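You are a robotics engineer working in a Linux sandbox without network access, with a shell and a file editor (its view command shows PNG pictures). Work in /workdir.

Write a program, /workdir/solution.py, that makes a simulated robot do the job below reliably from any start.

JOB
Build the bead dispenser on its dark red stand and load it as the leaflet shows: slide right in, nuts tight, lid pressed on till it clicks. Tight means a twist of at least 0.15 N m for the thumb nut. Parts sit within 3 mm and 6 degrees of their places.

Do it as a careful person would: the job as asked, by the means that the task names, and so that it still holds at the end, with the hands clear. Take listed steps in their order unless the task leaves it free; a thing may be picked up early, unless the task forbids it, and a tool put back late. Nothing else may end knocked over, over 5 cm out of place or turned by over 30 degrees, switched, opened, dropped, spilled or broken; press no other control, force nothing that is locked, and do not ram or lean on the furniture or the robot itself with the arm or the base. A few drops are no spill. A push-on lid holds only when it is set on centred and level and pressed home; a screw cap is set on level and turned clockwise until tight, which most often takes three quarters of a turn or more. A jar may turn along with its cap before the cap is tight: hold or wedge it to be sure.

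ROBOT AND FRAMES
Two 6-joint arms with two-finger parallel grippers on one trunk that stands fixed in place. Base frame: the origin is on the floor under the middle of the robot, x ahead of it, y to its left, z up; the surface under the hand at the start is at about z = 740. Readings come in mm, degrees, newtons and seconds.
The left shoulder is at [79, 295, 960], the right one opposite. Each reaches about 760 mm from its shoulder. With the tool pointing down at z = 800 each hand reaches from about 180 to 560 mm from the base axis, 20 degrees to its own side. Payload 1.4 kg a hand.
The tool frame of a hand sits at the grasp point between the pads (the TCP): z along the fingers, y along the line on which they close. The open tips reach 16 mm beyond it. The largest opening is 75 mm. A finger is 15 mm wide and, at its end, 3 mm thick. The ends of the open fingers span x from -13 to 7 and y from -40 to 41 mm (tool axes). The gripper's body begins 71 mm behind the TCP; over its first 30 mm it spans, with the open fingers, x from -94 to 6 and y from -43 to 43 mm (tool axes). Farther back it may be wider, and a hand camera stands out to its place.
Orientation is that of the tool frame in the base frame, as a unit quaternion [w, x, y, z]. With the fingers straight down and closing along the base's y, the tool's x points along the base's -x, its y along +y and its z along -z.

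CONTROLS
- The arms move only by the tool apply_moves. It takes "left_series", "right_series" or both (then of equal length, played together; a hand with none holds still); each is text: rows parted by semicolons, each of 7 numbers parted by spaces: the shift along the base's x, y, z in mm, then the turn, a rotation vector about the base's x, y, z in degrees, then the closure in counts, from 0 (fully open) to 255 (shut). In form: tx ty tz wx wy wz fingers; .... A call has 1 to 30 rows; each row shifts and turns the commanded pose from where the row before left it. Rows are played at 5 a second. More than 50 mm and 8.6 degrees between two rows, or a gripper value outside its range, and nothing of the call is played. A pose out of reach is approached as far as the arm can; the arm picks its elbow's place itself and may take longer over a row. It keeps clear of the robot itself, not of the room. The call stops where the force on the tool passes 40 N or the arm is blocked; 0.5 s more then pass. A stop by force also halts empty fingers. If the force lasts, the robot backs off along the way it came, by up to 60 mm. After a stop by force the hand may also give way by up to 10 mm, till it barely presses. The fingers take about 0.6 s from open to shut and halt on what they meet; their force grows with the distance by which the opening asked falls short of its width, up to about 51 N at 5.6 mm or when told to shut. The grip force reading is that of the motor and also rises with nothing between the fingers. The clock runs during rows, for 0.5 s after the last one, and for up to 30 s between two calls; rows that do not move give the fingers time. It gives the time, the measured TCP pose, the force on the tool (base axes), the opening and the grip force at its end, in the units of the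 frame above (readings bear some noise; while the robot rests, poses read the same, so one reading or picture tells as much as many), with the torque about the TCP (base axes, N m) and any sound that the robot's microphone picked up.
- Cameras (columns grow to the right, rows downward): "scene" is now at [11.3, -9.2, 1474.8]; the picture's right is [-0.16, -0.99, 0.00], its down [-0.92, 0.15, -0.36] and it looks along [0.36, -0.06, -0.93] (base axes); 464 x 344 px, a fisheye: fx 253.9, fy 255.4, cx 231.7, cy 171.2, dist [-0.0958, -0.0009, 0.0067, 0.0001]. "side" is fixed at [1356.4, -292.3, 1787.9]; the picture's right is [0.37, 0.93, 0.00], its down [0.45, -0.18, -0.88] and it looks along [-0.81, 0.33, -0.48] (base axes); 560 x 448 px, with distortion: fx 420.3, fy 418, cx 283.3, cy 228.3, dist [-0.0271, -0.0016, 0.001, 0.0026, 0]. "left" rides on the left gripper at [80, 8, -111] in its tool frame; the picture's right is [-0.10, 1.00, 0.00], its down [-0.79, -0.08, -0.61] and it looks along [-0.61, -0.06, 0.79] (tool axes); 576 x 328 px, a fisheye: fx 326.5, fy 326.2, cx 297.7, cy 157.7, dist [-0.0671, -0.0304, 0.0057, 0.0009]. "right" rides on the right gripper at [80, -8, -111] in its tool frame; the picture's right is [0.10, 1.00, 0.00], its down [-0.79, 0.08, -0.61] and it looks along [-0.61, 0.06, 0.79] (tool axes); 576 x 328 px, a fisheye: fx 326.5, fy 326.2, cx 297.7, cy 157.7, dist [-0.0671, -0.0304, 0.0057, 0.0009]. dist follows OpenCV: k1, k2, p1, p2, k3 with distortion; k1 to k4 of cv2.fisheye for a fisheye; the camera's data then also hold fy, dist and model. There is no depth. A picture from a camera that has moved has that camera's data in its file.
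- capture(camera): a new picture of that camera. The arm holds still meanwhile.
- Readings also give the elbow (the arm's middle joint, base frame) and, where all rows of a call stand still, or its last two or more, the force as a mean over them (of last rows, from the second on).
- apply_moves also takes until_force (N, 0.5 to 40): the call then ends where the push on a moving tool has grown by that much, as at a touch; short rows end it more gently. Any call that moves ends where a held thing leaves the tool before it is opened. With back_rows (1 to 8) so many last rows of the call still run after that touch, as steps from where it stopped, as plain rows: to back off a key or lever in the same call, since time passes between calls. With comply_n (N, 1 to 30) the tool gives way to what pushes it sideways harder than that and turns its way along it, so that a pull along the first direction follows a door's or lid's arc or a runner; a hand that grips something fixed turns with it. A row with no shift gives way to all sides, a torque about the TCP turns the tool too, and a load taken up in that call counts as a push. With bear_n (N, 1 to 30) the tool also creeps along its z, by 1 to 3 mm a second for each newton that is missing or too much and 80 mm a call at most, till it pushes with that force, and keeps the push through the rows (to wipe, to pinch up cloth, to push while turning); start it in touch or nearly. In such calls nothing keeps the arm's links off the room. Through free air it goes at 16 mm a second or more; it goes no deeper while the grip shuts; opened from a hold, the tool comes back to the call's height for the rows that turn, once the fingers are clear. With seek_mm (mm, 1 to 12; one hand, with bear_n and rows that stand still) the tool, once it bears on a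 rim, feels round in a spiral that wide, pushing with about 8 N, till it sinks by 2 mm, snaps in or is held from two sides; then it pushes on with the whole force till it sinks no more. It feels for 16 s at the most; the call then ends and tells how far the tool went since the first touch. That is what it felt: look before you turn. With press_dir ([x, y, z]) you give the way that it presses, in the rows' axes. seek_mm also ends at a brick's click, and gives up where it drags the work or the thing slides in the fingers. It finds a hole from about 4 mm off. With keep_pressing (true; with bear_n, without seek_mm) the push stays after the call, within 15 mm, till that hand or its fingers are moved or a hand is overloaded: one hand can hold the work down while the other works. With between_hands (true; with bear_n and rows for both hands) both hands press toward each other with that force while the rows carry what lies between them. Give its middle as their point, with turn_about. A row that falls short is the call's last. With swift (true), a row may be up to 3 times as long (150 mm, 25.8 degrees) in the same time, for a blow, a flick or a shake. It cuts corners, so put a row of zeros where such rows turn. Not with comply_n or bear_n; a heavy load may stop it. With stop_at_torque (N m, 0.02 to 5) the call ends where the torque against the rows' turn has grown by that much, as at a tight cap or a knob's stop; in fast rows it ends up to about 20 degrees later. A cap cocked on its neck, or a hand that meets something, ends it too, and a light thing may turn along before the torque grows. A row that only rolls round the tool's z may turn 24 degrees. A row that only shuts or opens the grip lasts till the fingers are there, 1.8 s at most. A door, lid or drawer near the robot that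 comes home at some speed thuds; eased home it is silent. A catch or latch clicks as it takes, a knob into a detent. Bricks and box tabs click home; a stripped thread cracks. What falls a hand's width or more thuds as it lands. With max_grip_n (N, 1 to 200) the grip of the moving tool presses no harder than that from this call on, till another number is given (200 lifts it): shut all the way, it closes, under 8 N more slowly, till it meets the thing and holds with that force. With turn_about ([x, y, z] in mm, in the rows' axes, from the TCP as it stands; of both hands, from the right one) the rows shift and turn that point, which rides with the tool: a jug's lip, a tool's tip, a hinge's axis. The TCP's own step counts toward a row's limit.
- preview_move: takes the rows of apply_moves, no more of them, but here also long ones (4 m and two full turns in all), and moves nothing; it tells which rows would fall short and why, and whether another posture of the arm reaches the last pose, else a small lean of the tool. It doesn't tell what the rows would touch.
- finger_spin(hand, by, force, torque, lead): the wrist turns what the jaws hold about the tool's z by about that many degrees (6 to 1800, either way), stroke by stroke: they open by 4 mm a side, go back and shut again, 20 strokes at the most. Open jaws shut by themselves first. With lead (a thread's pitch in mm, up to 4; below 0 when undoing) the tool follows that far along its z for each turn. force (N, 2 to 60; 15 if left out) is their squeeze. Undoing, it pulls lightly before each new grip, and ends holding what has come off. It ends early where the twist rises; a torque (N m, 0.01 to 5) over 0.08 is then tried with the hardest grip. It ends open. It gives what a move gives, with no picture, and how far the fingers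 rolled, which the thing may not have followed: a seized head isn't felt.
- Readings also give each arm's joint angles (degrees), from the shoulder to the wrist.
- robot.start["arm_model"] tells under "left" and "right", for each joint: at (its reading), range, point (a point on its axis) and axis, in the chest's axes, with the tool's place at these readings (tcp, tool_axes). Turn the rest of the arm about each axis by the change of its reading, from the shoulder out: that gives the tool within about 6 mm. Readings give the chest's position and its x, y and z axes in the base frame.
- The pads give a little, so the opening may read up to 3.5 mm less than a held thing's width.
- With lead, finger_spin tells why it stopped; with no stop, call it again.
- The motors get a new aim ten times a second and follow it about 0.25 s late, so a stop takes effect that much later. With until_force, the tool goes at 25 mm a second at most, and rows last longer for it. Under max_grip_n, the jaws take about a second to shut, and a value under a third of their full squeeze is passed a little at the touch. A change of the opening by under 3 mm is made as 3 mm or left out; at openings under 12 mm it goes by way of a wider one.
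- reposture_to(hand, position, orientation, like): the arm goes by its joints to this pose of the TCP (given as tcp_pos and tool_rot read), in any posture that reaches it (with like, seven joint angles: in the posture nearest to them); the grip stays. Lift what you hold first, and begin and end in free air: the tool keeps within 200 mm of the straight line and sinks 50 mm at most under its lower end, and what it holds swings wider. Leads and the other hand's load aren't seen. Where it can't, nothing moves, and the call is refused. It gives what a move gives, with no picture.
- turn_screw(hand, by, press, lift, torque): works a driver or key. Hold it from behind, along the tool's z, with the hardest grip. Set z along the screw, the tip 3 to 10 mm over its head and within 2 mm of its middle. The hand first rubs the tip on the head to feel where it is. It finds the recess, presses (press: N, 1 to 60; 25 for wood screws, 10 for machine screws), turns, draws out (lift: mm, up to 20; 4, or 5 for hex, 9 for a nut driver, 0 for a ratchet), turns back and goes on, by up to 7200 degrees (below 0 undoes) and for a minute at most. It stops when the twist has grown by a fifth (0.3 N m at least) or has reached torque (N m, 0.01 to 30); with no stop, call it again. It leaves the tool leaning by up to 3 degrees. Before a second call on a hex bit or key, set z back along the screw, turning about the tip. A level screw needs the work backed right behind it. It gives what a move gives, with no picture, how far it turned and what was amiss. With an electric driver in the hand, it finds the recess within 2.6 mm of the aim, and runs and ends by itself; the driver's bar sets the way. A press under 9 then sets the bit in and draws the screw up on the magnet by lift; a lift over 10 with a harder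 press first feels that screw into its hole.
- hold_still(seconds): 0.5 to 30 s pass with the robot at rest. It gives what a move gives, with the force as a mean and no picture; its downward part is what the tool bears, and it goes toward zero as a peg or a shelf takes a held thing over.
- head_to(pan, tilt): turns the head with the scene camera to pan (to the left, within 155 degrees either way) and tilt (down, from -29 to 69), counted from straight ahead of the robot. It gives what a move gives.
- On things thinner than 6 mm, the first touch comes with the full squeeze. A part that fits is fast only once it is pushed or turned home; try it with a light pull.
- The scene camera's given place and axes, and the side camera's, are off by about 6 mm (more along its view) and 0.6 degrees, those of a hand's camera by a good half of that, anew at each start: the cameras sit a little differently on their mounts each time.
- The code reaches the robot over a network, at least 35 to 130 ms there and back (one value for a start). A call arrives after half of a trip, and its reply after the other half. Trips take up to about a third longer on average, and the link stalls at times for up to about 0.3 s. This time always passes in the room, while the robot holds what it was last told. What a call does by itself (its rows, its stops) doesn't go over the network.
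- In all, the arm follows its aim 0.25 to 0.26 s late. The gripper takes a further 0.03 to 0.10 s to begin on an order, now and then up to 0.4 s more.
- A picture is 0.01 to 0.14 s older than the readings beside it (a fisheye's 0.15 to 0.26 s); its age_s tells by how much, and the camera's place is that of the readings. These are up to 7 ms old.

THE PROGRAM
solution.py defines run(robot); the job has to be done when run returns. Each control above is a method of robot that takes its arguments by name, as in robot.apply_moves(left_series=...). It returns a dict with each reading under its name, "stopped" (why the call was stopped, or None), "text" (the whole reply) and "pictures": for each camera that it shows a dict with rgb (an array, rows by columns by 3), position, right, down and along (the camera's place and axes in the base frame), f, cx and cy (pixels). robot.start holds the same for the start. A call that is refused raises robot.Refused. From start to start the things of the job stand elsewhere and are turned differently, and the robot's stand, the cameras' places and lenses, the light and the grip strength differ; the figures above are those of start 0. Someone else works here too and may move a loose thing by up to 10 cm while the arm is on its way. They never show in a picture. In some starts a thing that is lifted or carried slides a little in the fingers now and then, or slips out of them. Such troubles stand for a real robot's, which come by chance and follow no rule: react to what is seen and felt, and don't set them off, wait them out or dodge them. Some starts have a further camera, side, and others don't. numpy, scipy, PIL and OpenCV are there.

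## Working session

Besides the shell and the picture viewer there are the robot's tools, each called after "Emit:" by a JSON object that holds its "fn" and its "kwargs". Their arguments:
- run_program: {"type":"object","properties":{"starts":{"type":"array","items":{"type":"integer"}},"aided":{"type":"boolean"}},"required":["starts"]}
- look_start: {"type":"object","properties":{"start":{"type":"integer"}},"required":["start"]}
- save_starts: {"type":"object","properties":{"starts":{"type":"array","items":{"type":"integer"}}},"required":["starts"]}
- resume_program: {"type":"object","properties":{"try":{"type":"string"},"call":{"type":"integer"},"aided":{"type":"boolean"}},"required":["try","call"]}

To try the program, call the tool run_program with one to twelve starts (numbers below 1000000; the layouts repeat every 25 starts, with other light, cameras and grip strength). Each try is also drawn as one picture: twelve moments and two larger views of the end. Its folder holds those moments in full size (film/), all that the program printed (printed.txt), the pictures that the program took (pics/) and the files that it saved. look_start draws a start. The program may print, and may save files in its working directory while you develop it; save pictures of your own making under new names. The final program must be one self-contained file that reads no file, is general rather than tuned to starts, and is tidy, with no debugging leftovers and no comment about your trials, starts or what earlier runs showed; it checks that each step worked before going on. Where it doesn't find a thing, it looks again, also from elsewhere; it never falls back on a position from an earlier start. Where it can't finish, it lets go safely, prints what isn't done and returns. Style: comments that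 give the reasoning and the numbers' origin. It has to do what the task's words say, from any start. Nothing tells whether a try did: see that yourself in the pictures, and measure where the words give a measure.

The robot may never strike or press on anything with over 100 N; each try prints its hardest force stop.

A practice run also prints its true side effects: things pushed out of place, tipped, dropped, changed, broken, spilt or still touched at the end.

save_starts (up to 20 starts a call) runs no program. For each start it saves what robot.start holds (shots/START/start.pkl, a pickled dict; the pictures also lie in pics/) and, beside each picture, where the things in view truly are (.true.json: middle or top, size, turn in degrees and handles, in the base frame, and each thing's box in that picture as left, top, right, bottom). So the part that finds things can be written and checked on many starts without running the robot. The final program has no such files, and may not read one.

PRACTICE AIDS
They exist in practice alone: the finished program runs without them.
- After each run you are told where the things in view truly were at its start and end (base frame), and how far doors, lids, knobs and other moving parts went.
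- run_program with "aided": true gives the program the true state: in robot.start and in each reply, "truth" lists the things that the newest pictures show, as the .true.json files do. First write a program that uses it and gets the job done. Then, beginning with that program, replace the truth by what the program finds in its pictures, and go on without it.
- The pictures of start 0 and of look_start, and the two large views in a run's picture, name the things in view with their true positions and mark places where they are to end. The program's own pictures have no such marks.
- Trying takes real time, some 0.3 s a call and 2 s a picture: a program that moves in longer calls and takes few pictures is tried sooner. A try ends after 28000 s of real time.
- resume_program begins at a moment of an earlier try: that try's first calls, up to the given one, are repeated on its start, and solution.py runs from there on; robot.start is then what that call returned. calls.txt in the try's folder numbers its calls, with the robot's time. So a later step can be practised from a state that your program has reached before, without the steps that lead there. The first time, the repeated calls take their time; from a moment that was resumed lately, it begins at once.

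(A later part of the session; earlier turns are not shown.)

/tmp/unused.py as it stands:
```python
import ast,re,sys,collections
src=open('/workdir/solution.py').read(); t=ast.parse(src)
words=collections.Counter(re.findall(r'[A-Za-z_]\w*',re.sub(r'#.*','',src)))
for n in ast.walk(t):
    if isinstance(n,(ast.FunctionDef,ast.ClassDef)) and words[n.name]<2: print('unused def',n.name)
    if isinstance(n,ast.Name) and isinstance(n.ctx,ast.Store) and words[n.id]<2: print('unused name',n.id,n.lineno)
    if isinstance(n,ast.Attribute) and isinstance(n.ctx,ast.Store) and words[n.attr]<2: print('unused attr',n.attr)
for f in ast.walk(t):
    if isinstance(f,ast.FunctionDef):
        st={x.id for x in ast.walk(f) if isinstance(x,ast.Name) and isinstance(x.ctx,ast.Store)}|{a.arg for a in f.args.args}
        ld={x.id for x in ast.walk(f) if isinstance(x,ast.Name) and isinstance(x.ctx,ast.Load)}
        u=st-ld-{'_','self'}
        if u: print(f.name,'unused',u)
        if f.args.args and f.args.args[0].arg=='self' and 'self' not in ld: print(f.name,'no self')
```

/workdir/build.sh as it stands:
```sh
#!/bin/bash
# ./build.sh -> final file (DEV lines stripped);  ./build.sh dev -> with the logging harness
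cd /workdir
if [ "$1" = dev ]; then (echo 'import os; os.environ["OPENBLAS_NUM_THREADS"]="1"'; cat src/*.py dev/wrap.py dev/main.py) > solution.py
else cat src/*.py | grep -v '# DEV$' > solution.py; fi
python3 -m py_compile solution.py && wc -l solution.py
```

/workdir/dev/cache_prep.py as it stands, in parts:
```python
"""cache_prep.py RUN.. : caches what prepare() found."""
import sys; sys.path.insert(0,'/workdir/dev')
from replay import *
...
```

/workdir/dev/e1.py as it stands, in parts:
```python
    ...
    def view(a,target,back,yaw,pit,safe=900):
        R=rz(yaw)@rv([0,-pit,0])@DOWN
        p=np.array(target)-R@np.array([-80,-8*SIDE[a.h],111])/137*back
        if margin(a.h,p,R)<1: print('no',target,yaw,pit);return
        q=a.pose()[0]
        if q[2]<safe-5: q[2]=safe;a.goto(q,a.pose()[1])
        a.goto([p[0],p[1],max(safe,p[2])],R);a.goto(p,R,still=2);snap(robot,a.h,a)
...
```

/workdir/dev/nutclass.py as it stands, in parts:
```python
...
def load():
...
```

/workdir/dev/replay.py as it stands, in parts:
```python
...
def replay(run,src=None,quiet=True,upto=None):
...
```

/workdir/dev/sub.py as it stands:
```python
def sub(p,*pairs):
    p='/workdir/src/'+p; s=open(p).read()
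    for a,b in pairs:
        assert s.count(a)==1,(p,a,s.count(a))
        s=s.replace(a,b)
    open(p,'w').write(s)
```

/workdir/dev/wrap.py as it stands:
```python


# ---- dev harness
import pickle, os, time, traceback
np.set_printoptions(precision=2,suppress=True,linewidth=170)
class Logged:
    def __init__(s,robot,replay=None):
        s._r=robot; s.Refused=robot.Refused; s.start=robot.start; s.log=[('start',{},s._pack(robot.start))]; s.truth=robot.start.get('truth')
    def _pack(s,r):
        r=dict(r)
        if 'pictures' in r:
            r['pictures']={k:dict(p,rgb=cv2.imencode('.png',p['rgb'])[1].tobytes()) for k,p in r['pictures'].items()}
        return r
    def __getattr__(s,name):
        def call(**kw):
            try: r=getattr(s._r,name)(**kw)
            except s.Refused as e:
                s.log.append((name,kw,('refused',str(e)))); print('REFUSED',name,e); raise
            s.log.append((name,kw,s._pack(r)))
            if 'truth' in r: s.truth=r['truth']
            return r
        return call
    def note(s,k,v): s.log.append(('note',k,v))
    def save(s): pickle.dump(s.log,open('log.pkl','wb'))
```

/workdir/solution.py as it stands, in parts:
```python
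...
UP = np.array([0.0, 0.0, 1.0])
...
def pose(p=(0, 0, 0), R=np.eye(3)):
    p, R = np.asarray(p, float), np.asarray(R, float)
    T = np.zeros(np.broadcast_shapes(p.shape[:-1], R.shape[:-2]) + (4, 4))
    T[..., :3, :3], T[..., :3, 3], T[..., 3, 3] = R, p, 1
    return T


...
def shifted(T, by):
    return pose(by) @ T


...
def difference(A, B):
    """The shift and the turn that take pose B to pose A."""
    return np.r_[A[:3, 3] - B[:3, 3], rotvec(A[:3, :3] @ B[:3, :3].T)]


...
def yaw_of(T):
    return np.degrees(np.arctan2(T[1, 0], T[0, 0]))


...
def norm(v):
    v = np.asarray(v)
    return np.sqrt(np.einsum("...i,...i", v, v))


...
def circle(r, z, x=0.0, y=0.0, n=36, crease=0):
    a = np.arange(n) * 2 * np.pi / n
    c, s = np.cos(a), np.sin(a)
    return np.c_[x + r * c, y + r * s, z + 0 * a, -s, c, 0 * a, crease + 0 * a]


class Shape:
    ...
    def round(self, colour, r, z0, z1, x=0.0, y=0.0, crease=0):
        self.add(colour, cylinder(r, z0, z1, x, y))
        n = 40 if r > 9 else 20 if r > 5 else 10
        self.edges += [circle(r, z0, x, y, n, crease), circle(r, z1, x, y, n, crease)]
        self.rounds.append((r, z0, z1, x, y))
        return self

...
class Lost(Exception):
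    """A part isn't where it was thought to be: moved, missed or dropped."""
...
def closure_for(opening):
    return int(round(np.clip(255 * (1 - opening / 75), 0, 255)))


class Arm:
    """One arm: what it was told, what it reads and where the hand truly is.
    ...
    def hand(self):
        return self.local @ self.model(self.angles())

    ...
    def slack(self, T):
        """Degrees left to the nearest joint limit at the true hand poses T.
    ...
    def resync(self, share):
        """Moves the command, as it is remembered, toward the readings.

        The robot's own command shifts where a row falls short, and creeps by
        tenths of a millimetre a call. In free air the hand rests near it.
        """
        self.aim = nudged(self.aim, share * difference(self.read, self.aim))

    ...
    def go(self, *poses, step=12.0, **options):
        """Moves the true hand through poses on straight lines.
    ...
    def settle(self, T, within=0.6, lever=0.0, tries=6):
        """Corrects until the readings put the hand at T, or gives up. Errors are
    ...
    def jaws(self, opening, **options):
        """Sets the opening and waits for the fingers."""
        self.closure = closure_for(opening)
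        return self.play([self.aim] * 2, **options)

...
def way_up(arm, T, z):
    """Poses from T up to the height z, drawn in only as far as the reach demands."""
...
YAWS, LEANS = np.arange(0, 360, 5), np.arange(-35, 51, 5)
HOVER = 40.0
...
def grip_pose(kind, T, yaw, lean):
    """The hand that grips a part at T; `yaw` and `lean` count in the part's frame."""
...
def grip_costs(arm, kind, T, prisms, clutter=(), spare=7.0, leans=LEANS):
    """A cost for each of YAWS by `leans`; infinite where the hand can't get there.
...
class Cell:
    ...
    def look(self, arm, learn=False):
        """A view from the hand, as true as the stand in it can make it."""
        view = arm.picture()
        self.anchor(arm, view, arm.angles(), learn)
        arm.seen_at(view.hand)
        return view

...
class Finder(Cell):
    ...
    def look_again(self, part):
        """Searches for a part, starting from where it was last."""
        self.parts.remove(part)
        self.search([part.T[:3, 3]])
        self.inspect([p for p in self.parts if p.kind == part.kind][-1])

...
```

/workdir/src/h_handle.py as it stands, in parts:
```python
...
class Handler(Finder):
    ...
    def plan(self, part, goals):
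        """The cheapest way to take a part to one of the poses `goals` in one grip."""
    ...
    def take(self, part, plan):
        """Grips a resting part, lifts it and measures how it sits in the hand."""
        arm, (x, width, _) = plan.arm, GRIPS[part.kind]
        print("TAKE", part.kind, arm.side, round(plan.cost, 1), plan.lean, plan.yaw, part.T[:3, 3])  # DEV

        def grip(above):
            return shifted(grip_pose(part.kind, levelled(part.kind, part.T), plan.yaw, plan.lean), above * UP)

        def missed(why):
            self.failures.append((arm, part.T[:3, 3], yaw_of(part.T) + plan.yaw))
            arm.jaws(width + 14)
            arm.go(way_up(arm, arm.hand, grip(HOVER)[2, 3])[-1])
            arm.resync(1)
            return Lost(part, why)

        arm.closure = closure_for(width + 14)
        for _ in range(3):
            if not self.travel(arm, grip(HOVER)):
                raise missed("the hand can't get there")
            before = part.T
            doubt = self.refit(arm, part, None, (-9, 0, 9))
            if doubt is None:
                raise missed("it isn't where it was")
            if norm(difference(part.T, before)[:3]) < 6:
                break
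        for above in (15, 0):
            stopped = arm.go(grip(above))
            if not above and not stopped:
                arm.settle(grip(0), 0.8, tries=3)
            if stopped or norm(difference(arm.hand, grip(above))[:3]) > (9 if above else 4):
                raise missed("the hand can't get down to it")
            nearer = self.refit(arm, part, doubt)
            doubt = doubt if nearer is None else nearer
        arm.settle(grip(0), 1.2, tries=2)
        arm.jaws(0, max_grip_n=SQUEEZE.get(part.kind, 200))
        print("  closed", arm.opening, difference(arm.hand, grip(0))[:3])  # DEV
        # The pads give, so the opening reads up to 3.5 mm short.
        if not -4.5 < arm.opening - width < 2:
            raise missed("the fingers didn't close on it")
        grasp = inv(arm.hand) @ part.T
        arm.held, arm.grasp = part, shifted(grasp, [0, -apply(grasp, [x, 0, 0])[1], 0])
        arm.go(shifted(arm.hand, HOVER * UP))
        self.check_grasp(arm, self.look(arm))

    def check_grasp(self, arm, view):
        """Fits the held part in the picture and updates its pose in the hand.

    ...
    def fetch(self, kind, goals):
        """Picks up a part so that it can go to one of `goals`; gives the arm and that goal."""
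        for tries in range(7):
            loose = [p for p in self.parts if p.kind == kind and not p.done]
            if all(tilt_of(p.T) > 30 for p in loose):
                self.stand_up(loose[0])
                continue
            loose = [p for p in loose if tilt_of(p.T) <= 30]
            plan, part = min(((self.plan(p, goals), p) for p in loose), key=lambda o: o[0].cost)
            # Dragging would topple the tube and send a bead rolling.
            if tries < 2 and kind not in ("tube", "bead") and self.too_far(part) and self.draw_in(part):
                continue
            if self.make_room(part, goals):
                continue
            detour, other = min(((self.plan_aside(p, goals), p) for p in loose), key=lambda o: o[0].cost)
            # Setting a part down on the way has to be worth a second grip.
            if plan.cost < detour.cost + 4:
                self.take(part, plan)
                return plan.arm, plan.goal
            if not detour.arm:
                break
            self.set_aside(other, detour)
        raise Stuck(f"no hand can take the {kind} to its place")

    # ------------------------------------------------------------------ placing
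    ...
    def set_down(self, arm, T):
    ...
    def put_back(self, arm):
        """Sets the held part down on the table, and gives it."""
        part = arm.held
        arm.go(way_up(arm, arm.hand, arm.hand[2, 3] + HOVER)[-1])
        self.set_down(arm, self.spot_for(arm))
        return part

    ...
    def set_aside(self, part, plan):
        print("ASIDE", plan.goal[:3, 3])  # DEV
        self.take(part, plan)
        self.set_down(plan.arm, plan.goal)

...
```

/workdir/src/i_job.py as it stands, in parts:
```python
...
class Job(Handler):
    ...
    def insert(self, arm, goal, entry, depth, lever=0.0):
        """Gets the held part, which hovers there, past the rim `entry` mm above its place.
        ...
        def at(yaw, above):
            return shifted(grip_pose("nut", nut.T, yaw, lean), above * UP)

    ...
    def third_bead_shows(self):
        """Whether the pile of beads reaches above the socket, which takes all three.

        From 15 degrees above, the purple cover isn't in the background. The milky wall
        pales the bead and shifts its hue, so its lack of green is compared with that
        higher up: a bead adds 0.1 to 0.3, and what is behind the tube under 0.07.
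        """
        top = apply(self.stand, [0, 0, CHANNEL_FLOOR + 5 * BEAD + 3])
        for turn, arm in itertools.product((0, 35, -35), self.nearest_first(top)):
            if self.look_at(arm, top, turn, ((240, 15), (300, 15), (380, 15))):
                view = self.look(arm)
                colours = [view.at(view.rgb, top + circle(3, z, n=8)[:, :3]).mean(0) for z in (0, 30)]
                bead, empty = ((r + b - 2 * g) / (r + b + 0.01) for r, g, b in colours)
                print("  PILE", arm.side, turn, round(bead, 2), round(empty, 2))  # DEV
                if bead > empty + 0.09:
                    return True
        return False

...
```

```bash
cd /workdir; cat > /tmp/e.py <<'EOF'
from sub import sub
sub('h_handle.py',('''        """Grips a resting part, lifts it and measures how it sits in the hand."""
''','''        """Grips a resting part, lifts it and measures how it sits in the hand.

        From afar a part's distance may be 12 mm wrong. Where that proves
        to put it at the end of the plan's reach, it is left, and False given.
        """
'''),('''        def missed(why):
            self.failures.append((arm, part.T[:3, 3], yaw_of(part.T) + plan.yaw))
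            arm.jaws(width + 14)
            arm.go(way_up(arm, arm.hand, grip(HOVER)[2, 3])[-1])
            arm.resync(1)
            return Lost(part, why)

        arm.closure = closure_for(width + 14)
''','''        def back_off():
            arm.jaws(width + 14)
            arm.go(way_up(arm, arm.hand, grip(HOVER)[2, 3])[-1])
            arm.resync(1)

        def missed(why):
            self.failures.append((arm, part.T[:3, 3], yaw_of(part.T) + plan.yaw))
            back_off()
            return Lost(part, why)

        arm.closure, least_slack = closure_for(width + 14), min(3, arm.slack(grip(0)) - 1)
'''),('''        for above in (15, 0):
            stopped = arm.go(grip(above))
''','''        for above in (15, 0):
            if arm.slack(grip(0)) < least_slack:
                print("  REPLAN", arm.slack(grip(0)), least_slack)  # DEV
                back_off()
                return False
            stopped = arm.go(grip(above))
'''),('''        arm.settle(grip(0), 1.2, tries=2)
        arm.jaws(0,''','''        arm.settle(grip(0), 1.2, tries=2)
        # Pinched by the very tips, a round part would shoot away.
        if norm(difference(arm.hand, grip(0))[:2]) > 3:
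            raise missed("the hand stays beside it")
        arm.jaws(0,'''),('''        arm.go(shifted(arm.hand, HOVER * UP))
        self.check_grasp(arm, self.look(arm))

    def check_grasp''','''        arm.go(shifted(arm.hand, HOVER * UP))
        self.check_grasp(arm, self.look(arm))
        return True

    def check_grasp'''),
('for tries in range(7):','for tries in range(9):'),
('if tries < 2 and kind not in','if tries < 4 and kind not in'),
('''            if plan.cost < detour.cost + 4:
                self.take(part, plan)
                return plan.arm, plan.goal
            if not detour.arm:
                break
            self.set_aside(other, detour)
''','''            if plan.cost < detour.cost + 4:
                if self.take(part, plan):
                    return plan.arm, plan.goal
            elif detour.arm:
                self.set_aside(other, detour)
            else:
                break
'''),('''        self.take(part, plan)
        self.look_again(self.put_back(plan.arm))
''','''        if self.take(part, plan):
            self.look_again(self.put_back(plan.arm))
'''),('''        self.take(part, plan)
        self.set_down(plan.arm, plan.goal)
''','''        if self.take(part, plan):
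            self.set_down(plan.arm, plan.goal)
'''))
sub('i_job.py',('''                colours = [view.at(view.rgb, top + circle(3, z, n=8)[:, :3]).mean(0) for z in (0, 30)]
                bead, empty = ((r + b - 2 * g) / (r + b + 0.01) for r, g, b in colours)
                print("  PILE", arm.side, turn, round(bead, 2), round(empty, 2))  # DEV
                if bead > empty + 0.09:
''','''                rings = [view.at(view.rgb, top + circle(3, z, n=8)[:, :3]).mean(0) for z in (0, 18, 25, 32)]
                bead, *empty = ((r + b - 2 * g) / (r + b + 0.01) for r, g, b in rings)
                print("  PILE", arm.side, turn, round(bead, 2), round(np.median(empty), 2))  # DEV
                if bead > np.median(empty) + 0.09:
'''))
EOF
cd dev; PYTHONPATH=. python3 /tmp/e.py; cd ..; ./build.sh dev; cat > /tmp/t.py <<'EOF'
import sys,pickle; sys.path.insert(0,'/workdir')
from solution import *
class R: pass
r=R(); r.start=pickle.load(open('/workdir/shots/19/start.pkl','rb'))
arm=Arm(r,'right'); arm.errors=np.array([-0.4,0.64,0.26,3.57,1.39,-0.53,2.46,-2.76,-1.17])
for p in ((691,-59),(699,-57),(702,-56),(705,-55),(708,-54)):
    T=pose([*p,739.5]); c=grip_costs(arm,'bead',T,[])
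    print(p,[(l,round(float(c[:,LEANS==l].min()),1),round(float(arm.slack(grip_pose('bead',T,YAWS,l)).max()),1)) for l in (40,45,50)])
EOF
python3 /tmp/t.py; grep -A6 "TAKE bead right" runs/045_start124/out.txt runs/045_start99/out.txt runs/038_start24/*.txt | cut -c1-150
```

```text
2415 solution.py
(691, -59) [(40, inf, -3.5), (45, 28.2, 2.6), (50, 7.3, 8.2)]
(699, -57) [(40, inf, -3.5), (45, inf, -3.5), (50, 8.1, 5.9)]
(702, -56) [(40, inf, -3.5), (45, inf, -3.5), (50, 8.5, 4.9)]
(705, -55) [(40, inf, -3.5), (45, inf, -3.5), (50, 8.9, 3.8)]
(708, -54) [(40, inf, -3.5), (45, inf, -3.5), (50, 25.3, 2.4)]
runs/045_start124/out.txt:TAKE bead right 17.6 50 65 [692.63 -57.93 739.73] #584
runs/045_start124/out.txt-  refit 1.0 1.0 36 [ 2.74 -2.46 -0.97  0.    0.   -0.  ] #588
runs/045_start124/out.txt-  refit 0.92 0.92 36 [ 1.5  -0.93 -1.2   0.01  0.   -0.  ] #590
runs/045_start124/out.txt-  refit 0.97 0.97 36 [-1.31  1.23  0.63 -0.02 -0.01 -0.  ] #595
runs/045_start124/out.txt-  closed 18.6 [2.09 0.57 2.2 ] #598
runs/045_start124/out.txt-   held 1.0 21 [-0.06  0.01 -0.65  0.   -0.   -0.  ] anchor 0.0 0 #600
runs/045_start124/out.txt-   held 0.86 21 [ 0.06 -0.02  0.02  0.   -0.    0.  ] anchor 0.77 193 #602
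--
runs/045_start99/out.txt:TAKE bead right 18.2 50 55 [706.92 -53.71 739.69] #698
runs/045_start99/out.txt-  refit 1.0 1.0 36 [ 1.72 -6.29 -0.21  0.01  0.    0.  ] #702
runs/045_start99/out.txt-  refit 1.0 1.0 36 [-0.17 -0.4  -0.53  0.   -0.    0.  ] #704
runs/045_start99/out.txt-  refit 0.69 0.69 36 [ 1.21  0.37 -1.6  -0.   -0.   -0.  ] #706
runs/045_start99/out.txt-  refit 0.97 0.97 36 [-1.3   0.85  1.17 -0.01 -0.   -0.  ] #711
runs/045_start99/out.txt-  closed 18.5 [ 1.66 -0.43  2.08] #714
runs/045_start99/out.txt-   held 1.0 21 [-0.05 -0.02 -0.51 -0.    0.    0.  ] anchor 0.0 0 #716
```

```bash
cd /workdir; cat > /tmp/t.py <<'EOF'
import sys; sys.path.insert(0,'/workdir/dev')
from replay import *
import gc
m,rec,f=replay('runs/046_start124',upto=717)
job=[o for o in gc.get_objects() if type(o).__name__=='Job']
L=pickle.load(open('runs/046_start124/log.pkl','rb'))
for i in range(716,731):
    n,k,r=L[i]
    if 'right_joint angles' in r: print(i,n,r['right_joint angles'],r['right_tcp_pos'],r['right_force'],r['stopped'])
for j in job:
    arm=j.arms['right']; print(arm.errors,len(arm.sightings))
    for p in ((691.6,-59),(699,-57),(702,-56)):
        T=m.pose([*p,740]); c=m.grip_costs(arm,'bead',T,[])
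        print(p,[(l,round(float(c[:,m.LEANS==l].min()),1),round(float(arm.slack(m.grip_pose('bead',T,m.YAWS,l)).max()),1)) for l in (40,45,50)])
EOF
sed -i 's/^import gc/import gc; gc.disable()/' /tmp/t.py; python3 /tmp/t.py
```

```text
log ends
717 apply_moves [21.7, 73.8, 0.0, 35.9, 21.0, 90.4, 1.5] [689.7, -49.5, 817.0] [3.8, 1.5, -0.8] None
719 apply_moves [21.6, 75.8, 0.0, 31.8, 22.3, 90.3, 1.5] [695.8, -47.8, 820.2] [-9.0, -3.2, 1.1] None
721 apply_moves [21.5, 80.1, 0.0, 29.6, 20.5, 90.2, 1.1] [698.1, -48.1, 790.3] [-7.2, -2.0, 0.4] None
723 apply_moves [21.6, 81.7, 0.0, 29.4, 19.6, 90.3, 1.1] [696.9, -48.3, 776.1] [-7.3, -2.5, 1.0] None
724 apply_moves [21.6, 81.7, 0.0, 29.4, 19.6, 90.3, 1.1] [697.0, -48.3, 776.3] [-4.7, -1.3, 1.5] None
725 apply_moves [21.4, 81.7, 0.0, 29.4, 19.1, 89.9, 1.1] [698.4, -47.8, 777.1] [1.7, 1.2, -0.6] None
726 apply_moves [21.5, 81.5, 0.0, 29.7, 18.9, 89.9, 1.1] [698.4, -47.9, 777.2] [-6.0, -2.5, 1.5] None
727 apply_moves [21.5, 81.6, 0.0, 29.7, 18.9, 89.9, 1.1] [698.4, -47.8, 777.3] [-6.1, -2.0, 1.1] None
728 apply_moves [21.6, 78.9, 0.0, 27.1, 24.5, 89.9, 1.1] [697.2, -47.1, 812.4] [-0.8, -0.3, -2.6] None
729 apply_moves [10.8, 47.2, 0.0, 54.6, 73.5, 88.8, 65.6] [510.4, -169.4, 907.6] [-2.8, -0.4, -1.8] None
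```

```bash
cd /workdir; ./build.sh; awk 'length>110' solution.py; cp solution.py tmp/solution_047_final.py; ./build.sh dev
```

```text
2325 solution.py
2415 solution.py
```

Emit:
{"fn": "run_program", "kwargs": {"starts": [124,174,199,165,166,167], "aided": true}}

```text
start 124: the program ran to its end; ended at 1249 s after 771 calls; force stops 0; side effects: none; picture: runs/047_start124/film.png
truly, at the start (base frame, mm): dispenser slide middle [286.0, 190.0, 759.0], turned 77.0 degrees; dispenser cover middle [360.0, 413.0, 750.0], turned 151.0 degrees; dispenser tube middle [466.0, -64.0, 781.0], turned 10.0 degrees; catch cup middle [650.0, 232.0, 749.0], turned 76.0 degrees; gumball bead middle [590.0, 42.0, 762.0], turned 134.0 degrees; gumball bead middle [569.0, -29.0, 750.0], turned 56.0 degrees; gumball bead middle [704.0, -53.0, 750.0], turned -42.0 degrees; thumb nut middle [409.0, 296.0, 747.0], turned -132.0 degrees; thumb nut middle [550.0, 291.0, 747.0], turned -171.0 degrees; dispenser lid middle [735.0, -90.0, 746.0], turned 53.0 degrees
truly, at the end (base frame, mm): dispenser slide middle [525.0, 189.0, 819.0], turned -45.0 degrees; dispenser cover middle [513.0, 201.0, 832.0], turned 135.0 degrees; dispenser tube middle [514.0, 201.0, 868.0], turned 11.0 degrees; catch cup middle [484.0, 124.0, 753.0], turned 150.0 degrees; gumball bead middle [515.0, 201.0, 830.0], turned 71.0 degrees; gumball bead middle [512.0, 200.0, 810.0], turned -31.0 degrees; gumball bead middle [513.0, 200.0, 849.0], turned -12.0 degrees; thumb nut middle [564.0, 190.0, 834.0], turned -6.0 degrees; thumb nut middle [461.0, 214.0, 834.0], turned -111.0 degrees; dispenser lid middle [514.0, 201.0, 910.0], turned 51.0 degrees; finished sample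 tray middle [540.0, 526.0, 782.0], turned 135.0 degrees

start 174: the program ran to its end; ended at 1190 s after 740 calls; force stops 0; side effects: none; picture: runs/047_start174/film.png
truly, at the start (base frame, mm): dispenser slide middle [285.0, 190.0, 759.0], turned 77.0 degrees; dispenser cover middle [360.0, 414.0, 750.0], turned 151.0 degrees; dispenser tube middle [466.0, -64.0, 781.0], turned 10.0 degrees; catch cup middle [650.0, 232.0, 749.0], turned 76.0 degrees; gumball bead middle [590.0, 42.0, 762.0], turned 134.0 degrees; gumball bead middle [569.0, -29.0, 750.0], turned 56.0 degrees; gumball bead middle [704.0, -53.0, 750.0], turned -42.0 degrees; thumb nut middle [409.0, 296.0, 747.0], turned -132.0 degrees; thumb nut middle [550.0, 291.0, 747.0], turned -171.0 degrees; dispenser lid middle [735.0, -90.0, 746.0], turned 53.0 degrees; bead rest middle [606.0, 23.0, 747.0], turned -46.0 degrees
truly, at the end (base frame, mm): dispenser slide middle [525.0, 189.0, 819.0], turned -45.0 degrees; dispenser cover middle [513.0, 201.0, 832.0], turned 135.0 degrees; dispenser tube middle [514.0, 201.0, 868.0], turned 10.0 degrees; catch cup middle [482.0, 124.0, 753.0], turned 151.0 degrees; gumball bead middle [514.0, 200.0, 829.0], turned 42.0 degrees; gumball bead middle [511.0, 203.0, 810.0], turned 158.0 degrees; gumball bead middle [513.0, 202.0, 849.0], turned -127.0 degrees; thumb nut middle [564.0, 190.0, 834.0], turned -47.0 degrees; thumb nut middle [461.0, 214.0, 834.0], turned -112.0 degrees; dispenser lid middle [514.0, 201.0, 910.0], turned 50.0 degrees; finished sample tray middle [540.0, 526.0, 782.0], turned 135.0 degrees

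start 199: the program ran to its end; ended at 1425 s after 983 calls; force stops 0; side effects: none; picture: runs/047_start199/film.png
truly, at the start (base frame, mm): dispenser slide middle [285.0, 190.0, 759.0], turned 77.0 degrees; dispenser cover middle [360.0, 414.0, 750.0], turned 151.0 degrees; dispenser tube middle [466.0, -64.0, 781.0], turned 10.0 degrees; catch cup middle [650.0, 232.0, 749.0], turned 76.0 degrees; gumball bead middle [590.0, 42.0, 762.0], turned 134.0 degrees; gumball bead middle [569.0, -29.0, 750.0], turned 56.0 degrees; thumb nut middle [409.0, 296.0, 747.0], turned -132.0 degrees; thumb nut middle [550.0, 291.0, 747.0], turned -171.0 degrees; dispenser lid middle [735.0, -90.0, 746.0], turned 53.0 degrees; finished sample tray middle [540.0, 526.0, 782.0], turned 135.0 degrees
truly, at the end (base frame, mm): dispenser slide middle [525.0, 189.0, 819.0], turned -45.0 degrees; dispenser cover middle [513.0, 201.0, 832.0], turned 135.0 degrees; dispenser tube middle [514.0, 201.0, 868.0], turned 16.0 degrees; catch cup middle [484.0, 124.0, 753.0], turned -75.0 degrees; gumball bead middle [515.0, 202.0, 849.0], turned -114.0 degrees; thumb nut middle [564.0, 190.0, 834.0], turned -47.0 degrees; thumb nut middle [461.0, 214.0, 834.0], turned -110.0 degrees; dispenser lid middle [514.0, 201.0, 910.0], turned 51.0 degrees; finished sample tray middle [540.0, 526.0, 782.0], turned 135.0 degrees

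start 165: the program ran to its end; ended at 1217 s after 739 calls; force stops 0; side effects: none; picture: runs/047_start165/film.png
truly, at the start (base frame, mm): dispenser slide middle [345.0, 214.0, 759.0], turned -2.0 degrees; dispenser cover middle [595.0, 341.0, 750.0], turned -142.0 degrees; dispenser tube middle [437.0, -216.0, 781.0], turned 3.0 degrees; catch cup middle [505.0, -201.0, 749.0], turned -149.0 degrees; gumball bead middle [416.0, 22.0, 750.0], turned -14.0 degrees; gumball bead middle [423.0, -46.0, 750.0], turned 114.0 degrees; gumball bead middle [384.0, -143.0, 750.0], turned -7.0 degrees; thumb nut middle [506.0, 245.0, 747.0], turned -6.0 degrees; thumb nut middle [658.0, 213.0, 747.0], turned -45.0 degrees; dispenser lid middle [625.0, 22.0, 746.0], turned -75.0 degrees; bead rest middle [475.0, -55.0, 747.0], turned -90.0 degrees; capsule cup middle [580.0, -275.0, 754.0], turned -90.0 degrees; capsule cup middle [535.0, -348.0, 754.0], turned -90.0 degrees
truly, at the end (base frame, mm): dispenser slide middle [555.0, 112.0, 819.0], turned -90.0 degrees; dispenser cover middle [556.0, 129.0, 832.0], turned -89.0 degrees; dispenser tube middle [556.0, 129.0, 868.0], turned 149.0 degrees; catch cup middle [479.0, 97.0, 754.0], turned -83.0 degrees; gumball bead middle [557.0, 129.0, 850.0], turned 9.0 degrees; thumb nut middle [583.0, 85.0, 834.0], turned 14.0 degrees; thumb nut middle [527.0, 175.0, 834.0], turned -162.0 degrees; dispenser lid middle [556.0, 129.0, 910.0], turned -80.0 degrees

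start 166: the program ran to its end; ended at 1164 s after 743 calls; force stops 0; side effects: none; picture: runs/047_start166/film.png
truly, at the start (base frame, mm): dispenser slide middle [376.0, 199.0, 759.0], turned 119.0 degrees; dispenser cover middle [552.0, 350.0, 750.0], turned 15.0 degrees; dispenser tube middle [551.0, -265.0, 781.0], turned -62.0 degrees; catch cup middle [314.0, -45.0, 749.0], turned -28.0 degrees; gumball bead middle [428.0, -82.0, 750.0], turned -164.0 degrees; gumball bead middle [486.0, -151.0, 750.0], turned 61.0 degrees; gumball bead middle [430.0, -227.0, 750.0], turned -135.0 degrees; thumb nut middle [331.0, 57.0, 747.0], turned -148.0 degrees; thumb nut middle [492.0, 167.0, 747.0], turned 170.0 degrees; dispenser lid middle [545.0, -119.0, 746.0], turned 156.0 degrees; bead rest middle [401.0, -166.0, 747.0], turned -102.0 degrees; capsule cup middle [530.0, -375.0, 754.0], turned -90.0 degrees; capsule cup middle [485.0, -448.0, 754.0], turned -90.0 degrees
truly, at the end (base frame, mm): dispenser slide middle [505.0, 13.0, 819.0], turned -90.0 degrees; dispenser cover middle [504.0, 30.0, 832.0], turned -90.0 degrees; dispenser tube middle [505.0, 30.0, 868.0], turned -62.0 degrees; catch cup middle [428.0, -3.0, 753.0], turned 142.0 degrees; gumball bead middle [505.0, 31.0, 849.0], turned -44.0 degrees; thumb nut middle [533.0, -15.0, 834.0], turned 179.0 degrees; thumb nut middle [477.0, 75.0, 834.0], turned -96.0 degrees; dispenser lid middle [505.0, 30.0, 910.0], turned 156.0 degrees; capsule cup middle [485.0, -448.0, 754.0], turned -90.0 degrees; puffy flower charm middle [544.0, -535.0, 746.0], turned -60.0 degrees; capsule cup middle [530.0, -375.0, 754.0], turned -90.0 degrees

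start 167: the program ran to its end; ended at 1003 s after 641 calls; force stops 0; side effects: none; picture: runs/047_start167/film.png
truly, at the start (base frame, mm): dispenser slide middle [443.0, -5.0, 759.0], turned -41.0 degrees; dispenser cover middle [622.0, -198.0, 750.0], turned -134.0 degrees; dispenser tube middle [312.0, -568.0, 781.0], turned -179.0 degrees; catch cup middle [429.0, -471.0, 749.0], turned 89.0 degrees; gumball bead middle [291.0, -412.0, 762.0], turned 145.0 degrees; gumball bead middle [224.0, -370.0, 750.0], turned 89.0 degrees; gumball bead middle [149.0, -507.0, 750.0], turned -72.0 degrees; thumb nut middle [406.0, -145.0, 747.0], turned -140.0 degrees; thumb nut middle [555.0, -362.0, 747.0], turned 136.0 degrees; dispenser lid middle [264.0, -503.0, 746.0], turned -145.0 degrees; bead rest middle [226.0, -445.0, 747.0], turned -135.0 degrees; dispenser leaflet middle [494.0, -642.0, 873.0], turned -139.0 degrees; capsule cup middle [145.0, -675.0, 754.0], turned -135.0 degrees
truly, at the end (base frame, mm): dispenser slide middle [402.0, -384.0, 819.0], turned -135.0 degrees; dispenser cover middle [414.0, -371.0, 832.0], turned -135.0 degrees; dispenser tube middle [414.0, -371.0, 868.0], turned -179.0 degrees; catch cup middle [337.0, -342.0, 753.0], turned -46.0 degrees; gumball bead middle [413.0, -373.0, 810.0], turned -20.0 degrees; gumball bead middle [413.0, -372.0, 849.0], turned 151.0 degrees; gumball bead middle [415.0, -370.0, 830.0], turned 148.0 degrees; thumb nut middle [402.0, -423.0, 834.0], turned 171.0 degrees; thumb nut middle [426.0, -320.0, 834.0], turned 101.0 degrees; dispenser lid middle [414.0, -371.0, 910.0], turned -140.0 degrees; bead rest middle [226.0, -445.0, 747.0], turned -135.0 degrees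; capsule cup middle [145.0, -675.0, 754.0], turned -135.0 degrees; capsule cup middle [62.0, -695.0, 754.0], turned -135.0 degrees; capsule cup middle [117.0, -753.0, 754.0], turned -135.0 degrees; dispenser leaflet middle [494.0, -642.0, 873.0], turned -139.0 degrees; puffy flower charm middle [43.0, -798.0, 746.0], turned -105.0 degrees
```

```bash
cd /workdir; python3 dev/brief.py runs/047_* | cut -c1-1100; grep -h "REPLAN\|DRAW" runs/047_*/out.txt
```

```text
== runs/047_start124
slide: l5.0/25 peck1 c1.0 | cover: l0.2/0 peck1 c0.78 | nut 1: l4.6/0 g0.18 peck1 c0.91 T(l25) 6.1t,3h | nut 2: l4.8/10 g-0.62 peck1 c0.82 T(l0) 6.2t,3h | catch cup: l7.8/35 peck1 c0.8 | tube: l5.0/25 peck3 deep-8.91 c0.73 | bead 1: l6.5/35 c0.85 | bead 2: l8.0/35 c0.85 | bead 3: ASIDE r17.7/50 l2.9/0 c0.84 | count of the beads: pile0.07 pile0.18 | lid: F2.1 ASIDE r13.7/45 l4.3/0 F10.4 peck1 F12.0 c0.75 <Done: the dispenser is built and loaded.>
== runs/047_start165
slide: l6.2/30 peck1 c0.91 | cover: l5.6/25 peck2 c0.77 | nut 1: l9.6/35 g0.67 peck1 c0.74 T(l50) 6.2t,3h | nut 2: l10.5/40 <nut: it isn't where it was> l13.3/45 g0.23 peck1 c0.76 T(l15) 6.1t,3h | catch cup: r9.8/-25 peck1 c0.87 | tube: ASIDE r6.1/0 l6.1/30 peck1 c0.55 | bead 1: l4.3/0 c0.61 | bead 2: l4.6/0 c0.45 | bead 3: l7.0/25 c0.59 | count of the beads: pile0.13 | lid: r22.4/50 F-0.1 peck1 F10.9 c0.87 <Done: the dispenser is built and loaded.>
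== runs/047_start166
slide: ASIDE l2.6/0 r2.2/0 peck1 c0.98 | cover: l5.1/25 peck1 c0.8 | nut 1: r8.6/30 g1.26 peck1 c0.8 T(r45) 6.2t,3h | nut 2: l3.2/0 g-1.05 peck4 c0.8 T(l15) 6.1t,3h | catch cup: l5.0/-15 peck2 c0.83 | tube: r8.1/30 peck1 c0.7 | bead 1: r4.8/0 c0.69 | bead 2: r5.3/0 c0.69 | bead 3: r7.0/0 c0.7 | count of the beads: pile0.09 | lid: r9.3/35 F1.3 peck1 F12.1 c0.86 <Done: the dispenser is built and loaded.>
== runs/047_start167
slide: r0.0/0 peck1 c0.99 | cover: r6.1/30 peck1 c0.72 | nut 1: r2.8/0 g-2.3 peck1 c0.81 T(r0) 6.2t,3h | nut 2: r3.6/0 g0.24 peck1 c0.79 T(r0) 6.2t,3h | catch cup: r5.9/-15 peck1 c0.83 | tube: r0.0/0 peck1 c0.7 | bead 1: r3.0/0 c0.82 | bead 2: r4.5/-25 c0.8 | bead 3: r4.9/-25 c0.81 | count of the beads: pile0.15 | lid: r1.6/0 F7.0 peck1 F6.9 c0.77 <Done: the dispenser is built and loaded.>
== runs/047_start174
slide: l5.1/25 peck1 c1.0 | cover: l0.2/0 <cover: it slipped out of the fingers> l0.2/0 peck1 c0.83 | nut 1: l4.6/0 g-1.3 peck1 c0.77 T(l25) 6.1t,3h | nut 2: l4.8/10 g-0.46 peck1 c0.83 T(l0) 6.2t,3h | catch cup: l7.7/35 peck1 c0.73 | tube: l5.0/25 peck1 c0.7 | bead 1: l6.4/35 c0.77 | bead 2: l8.2/35 c0.82 | bead 3: ASIDE r17.9/50 l2.9/0 c0.79 | count of the beads: pile0.08 | lid: F2.9 ASIDE r13.7/45 l4.1/0 F6.8 peck1 F11.8 c0.75 <Done: the dispenser is built and loaded.>
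== runs/047_start199
slide: l5.2/25 peck1 c0.98 | cover: l0.2/0 <cover: it isn't where it was> l0.2/0 peck1 c0.8 | nut 1: l4.7/0 g-1.2 peck14 c0.92 T(l25) 6.1t,3h | nut 2: l4.8/10 g-1.21 peck3 c0.83 T(l0) 6.2t,3h | catch cup: l7.7/35 <cup: it rode up in the fingers, and needs a new grip> l6.0/-20 peck1 c0.82 | tube: l5.1/25 peck1 c0.72 | bead 1: l6.5/35 c0.81 | bead 2: l8.1/35 c0.81 | bead 3: ASIDE r18.2/50 l2.9/0 c0.84 | count of the beads: pile0.04 pile0.1 | lid: F-1.1 ASIDE r13.7/45 l4.3/0 F8.4 peck1 F9.7 c0.76 <Done: the dispenser is built and loaded.>
DRAW lid right (62, -45) 7.60775455361636 7.860586571066743 #681
DRAW lid right (62, -45) 7.377200371421329 7.377200371421329 #652
DRAW lid right (62, -45) 6.955389356839973 6.955389356839973 #907
```

```bash
cd /workdir && ./build.sh && awk 'length>110' solution.py | head; python3 /tmp/unused.py; wc -l solution.py; diff solution.py tmp/solution_047_final.py && echo same; grep -n "DEV\|truth" solution.py | head; python3 -c "import ast;ast.parse(open('solution.py').read())"
```

```text
2325 solution.py
unused def run
balls no self
measure_mount no self
carry no self
let_go no self
feel_around no self
2325 solution.py
same
```

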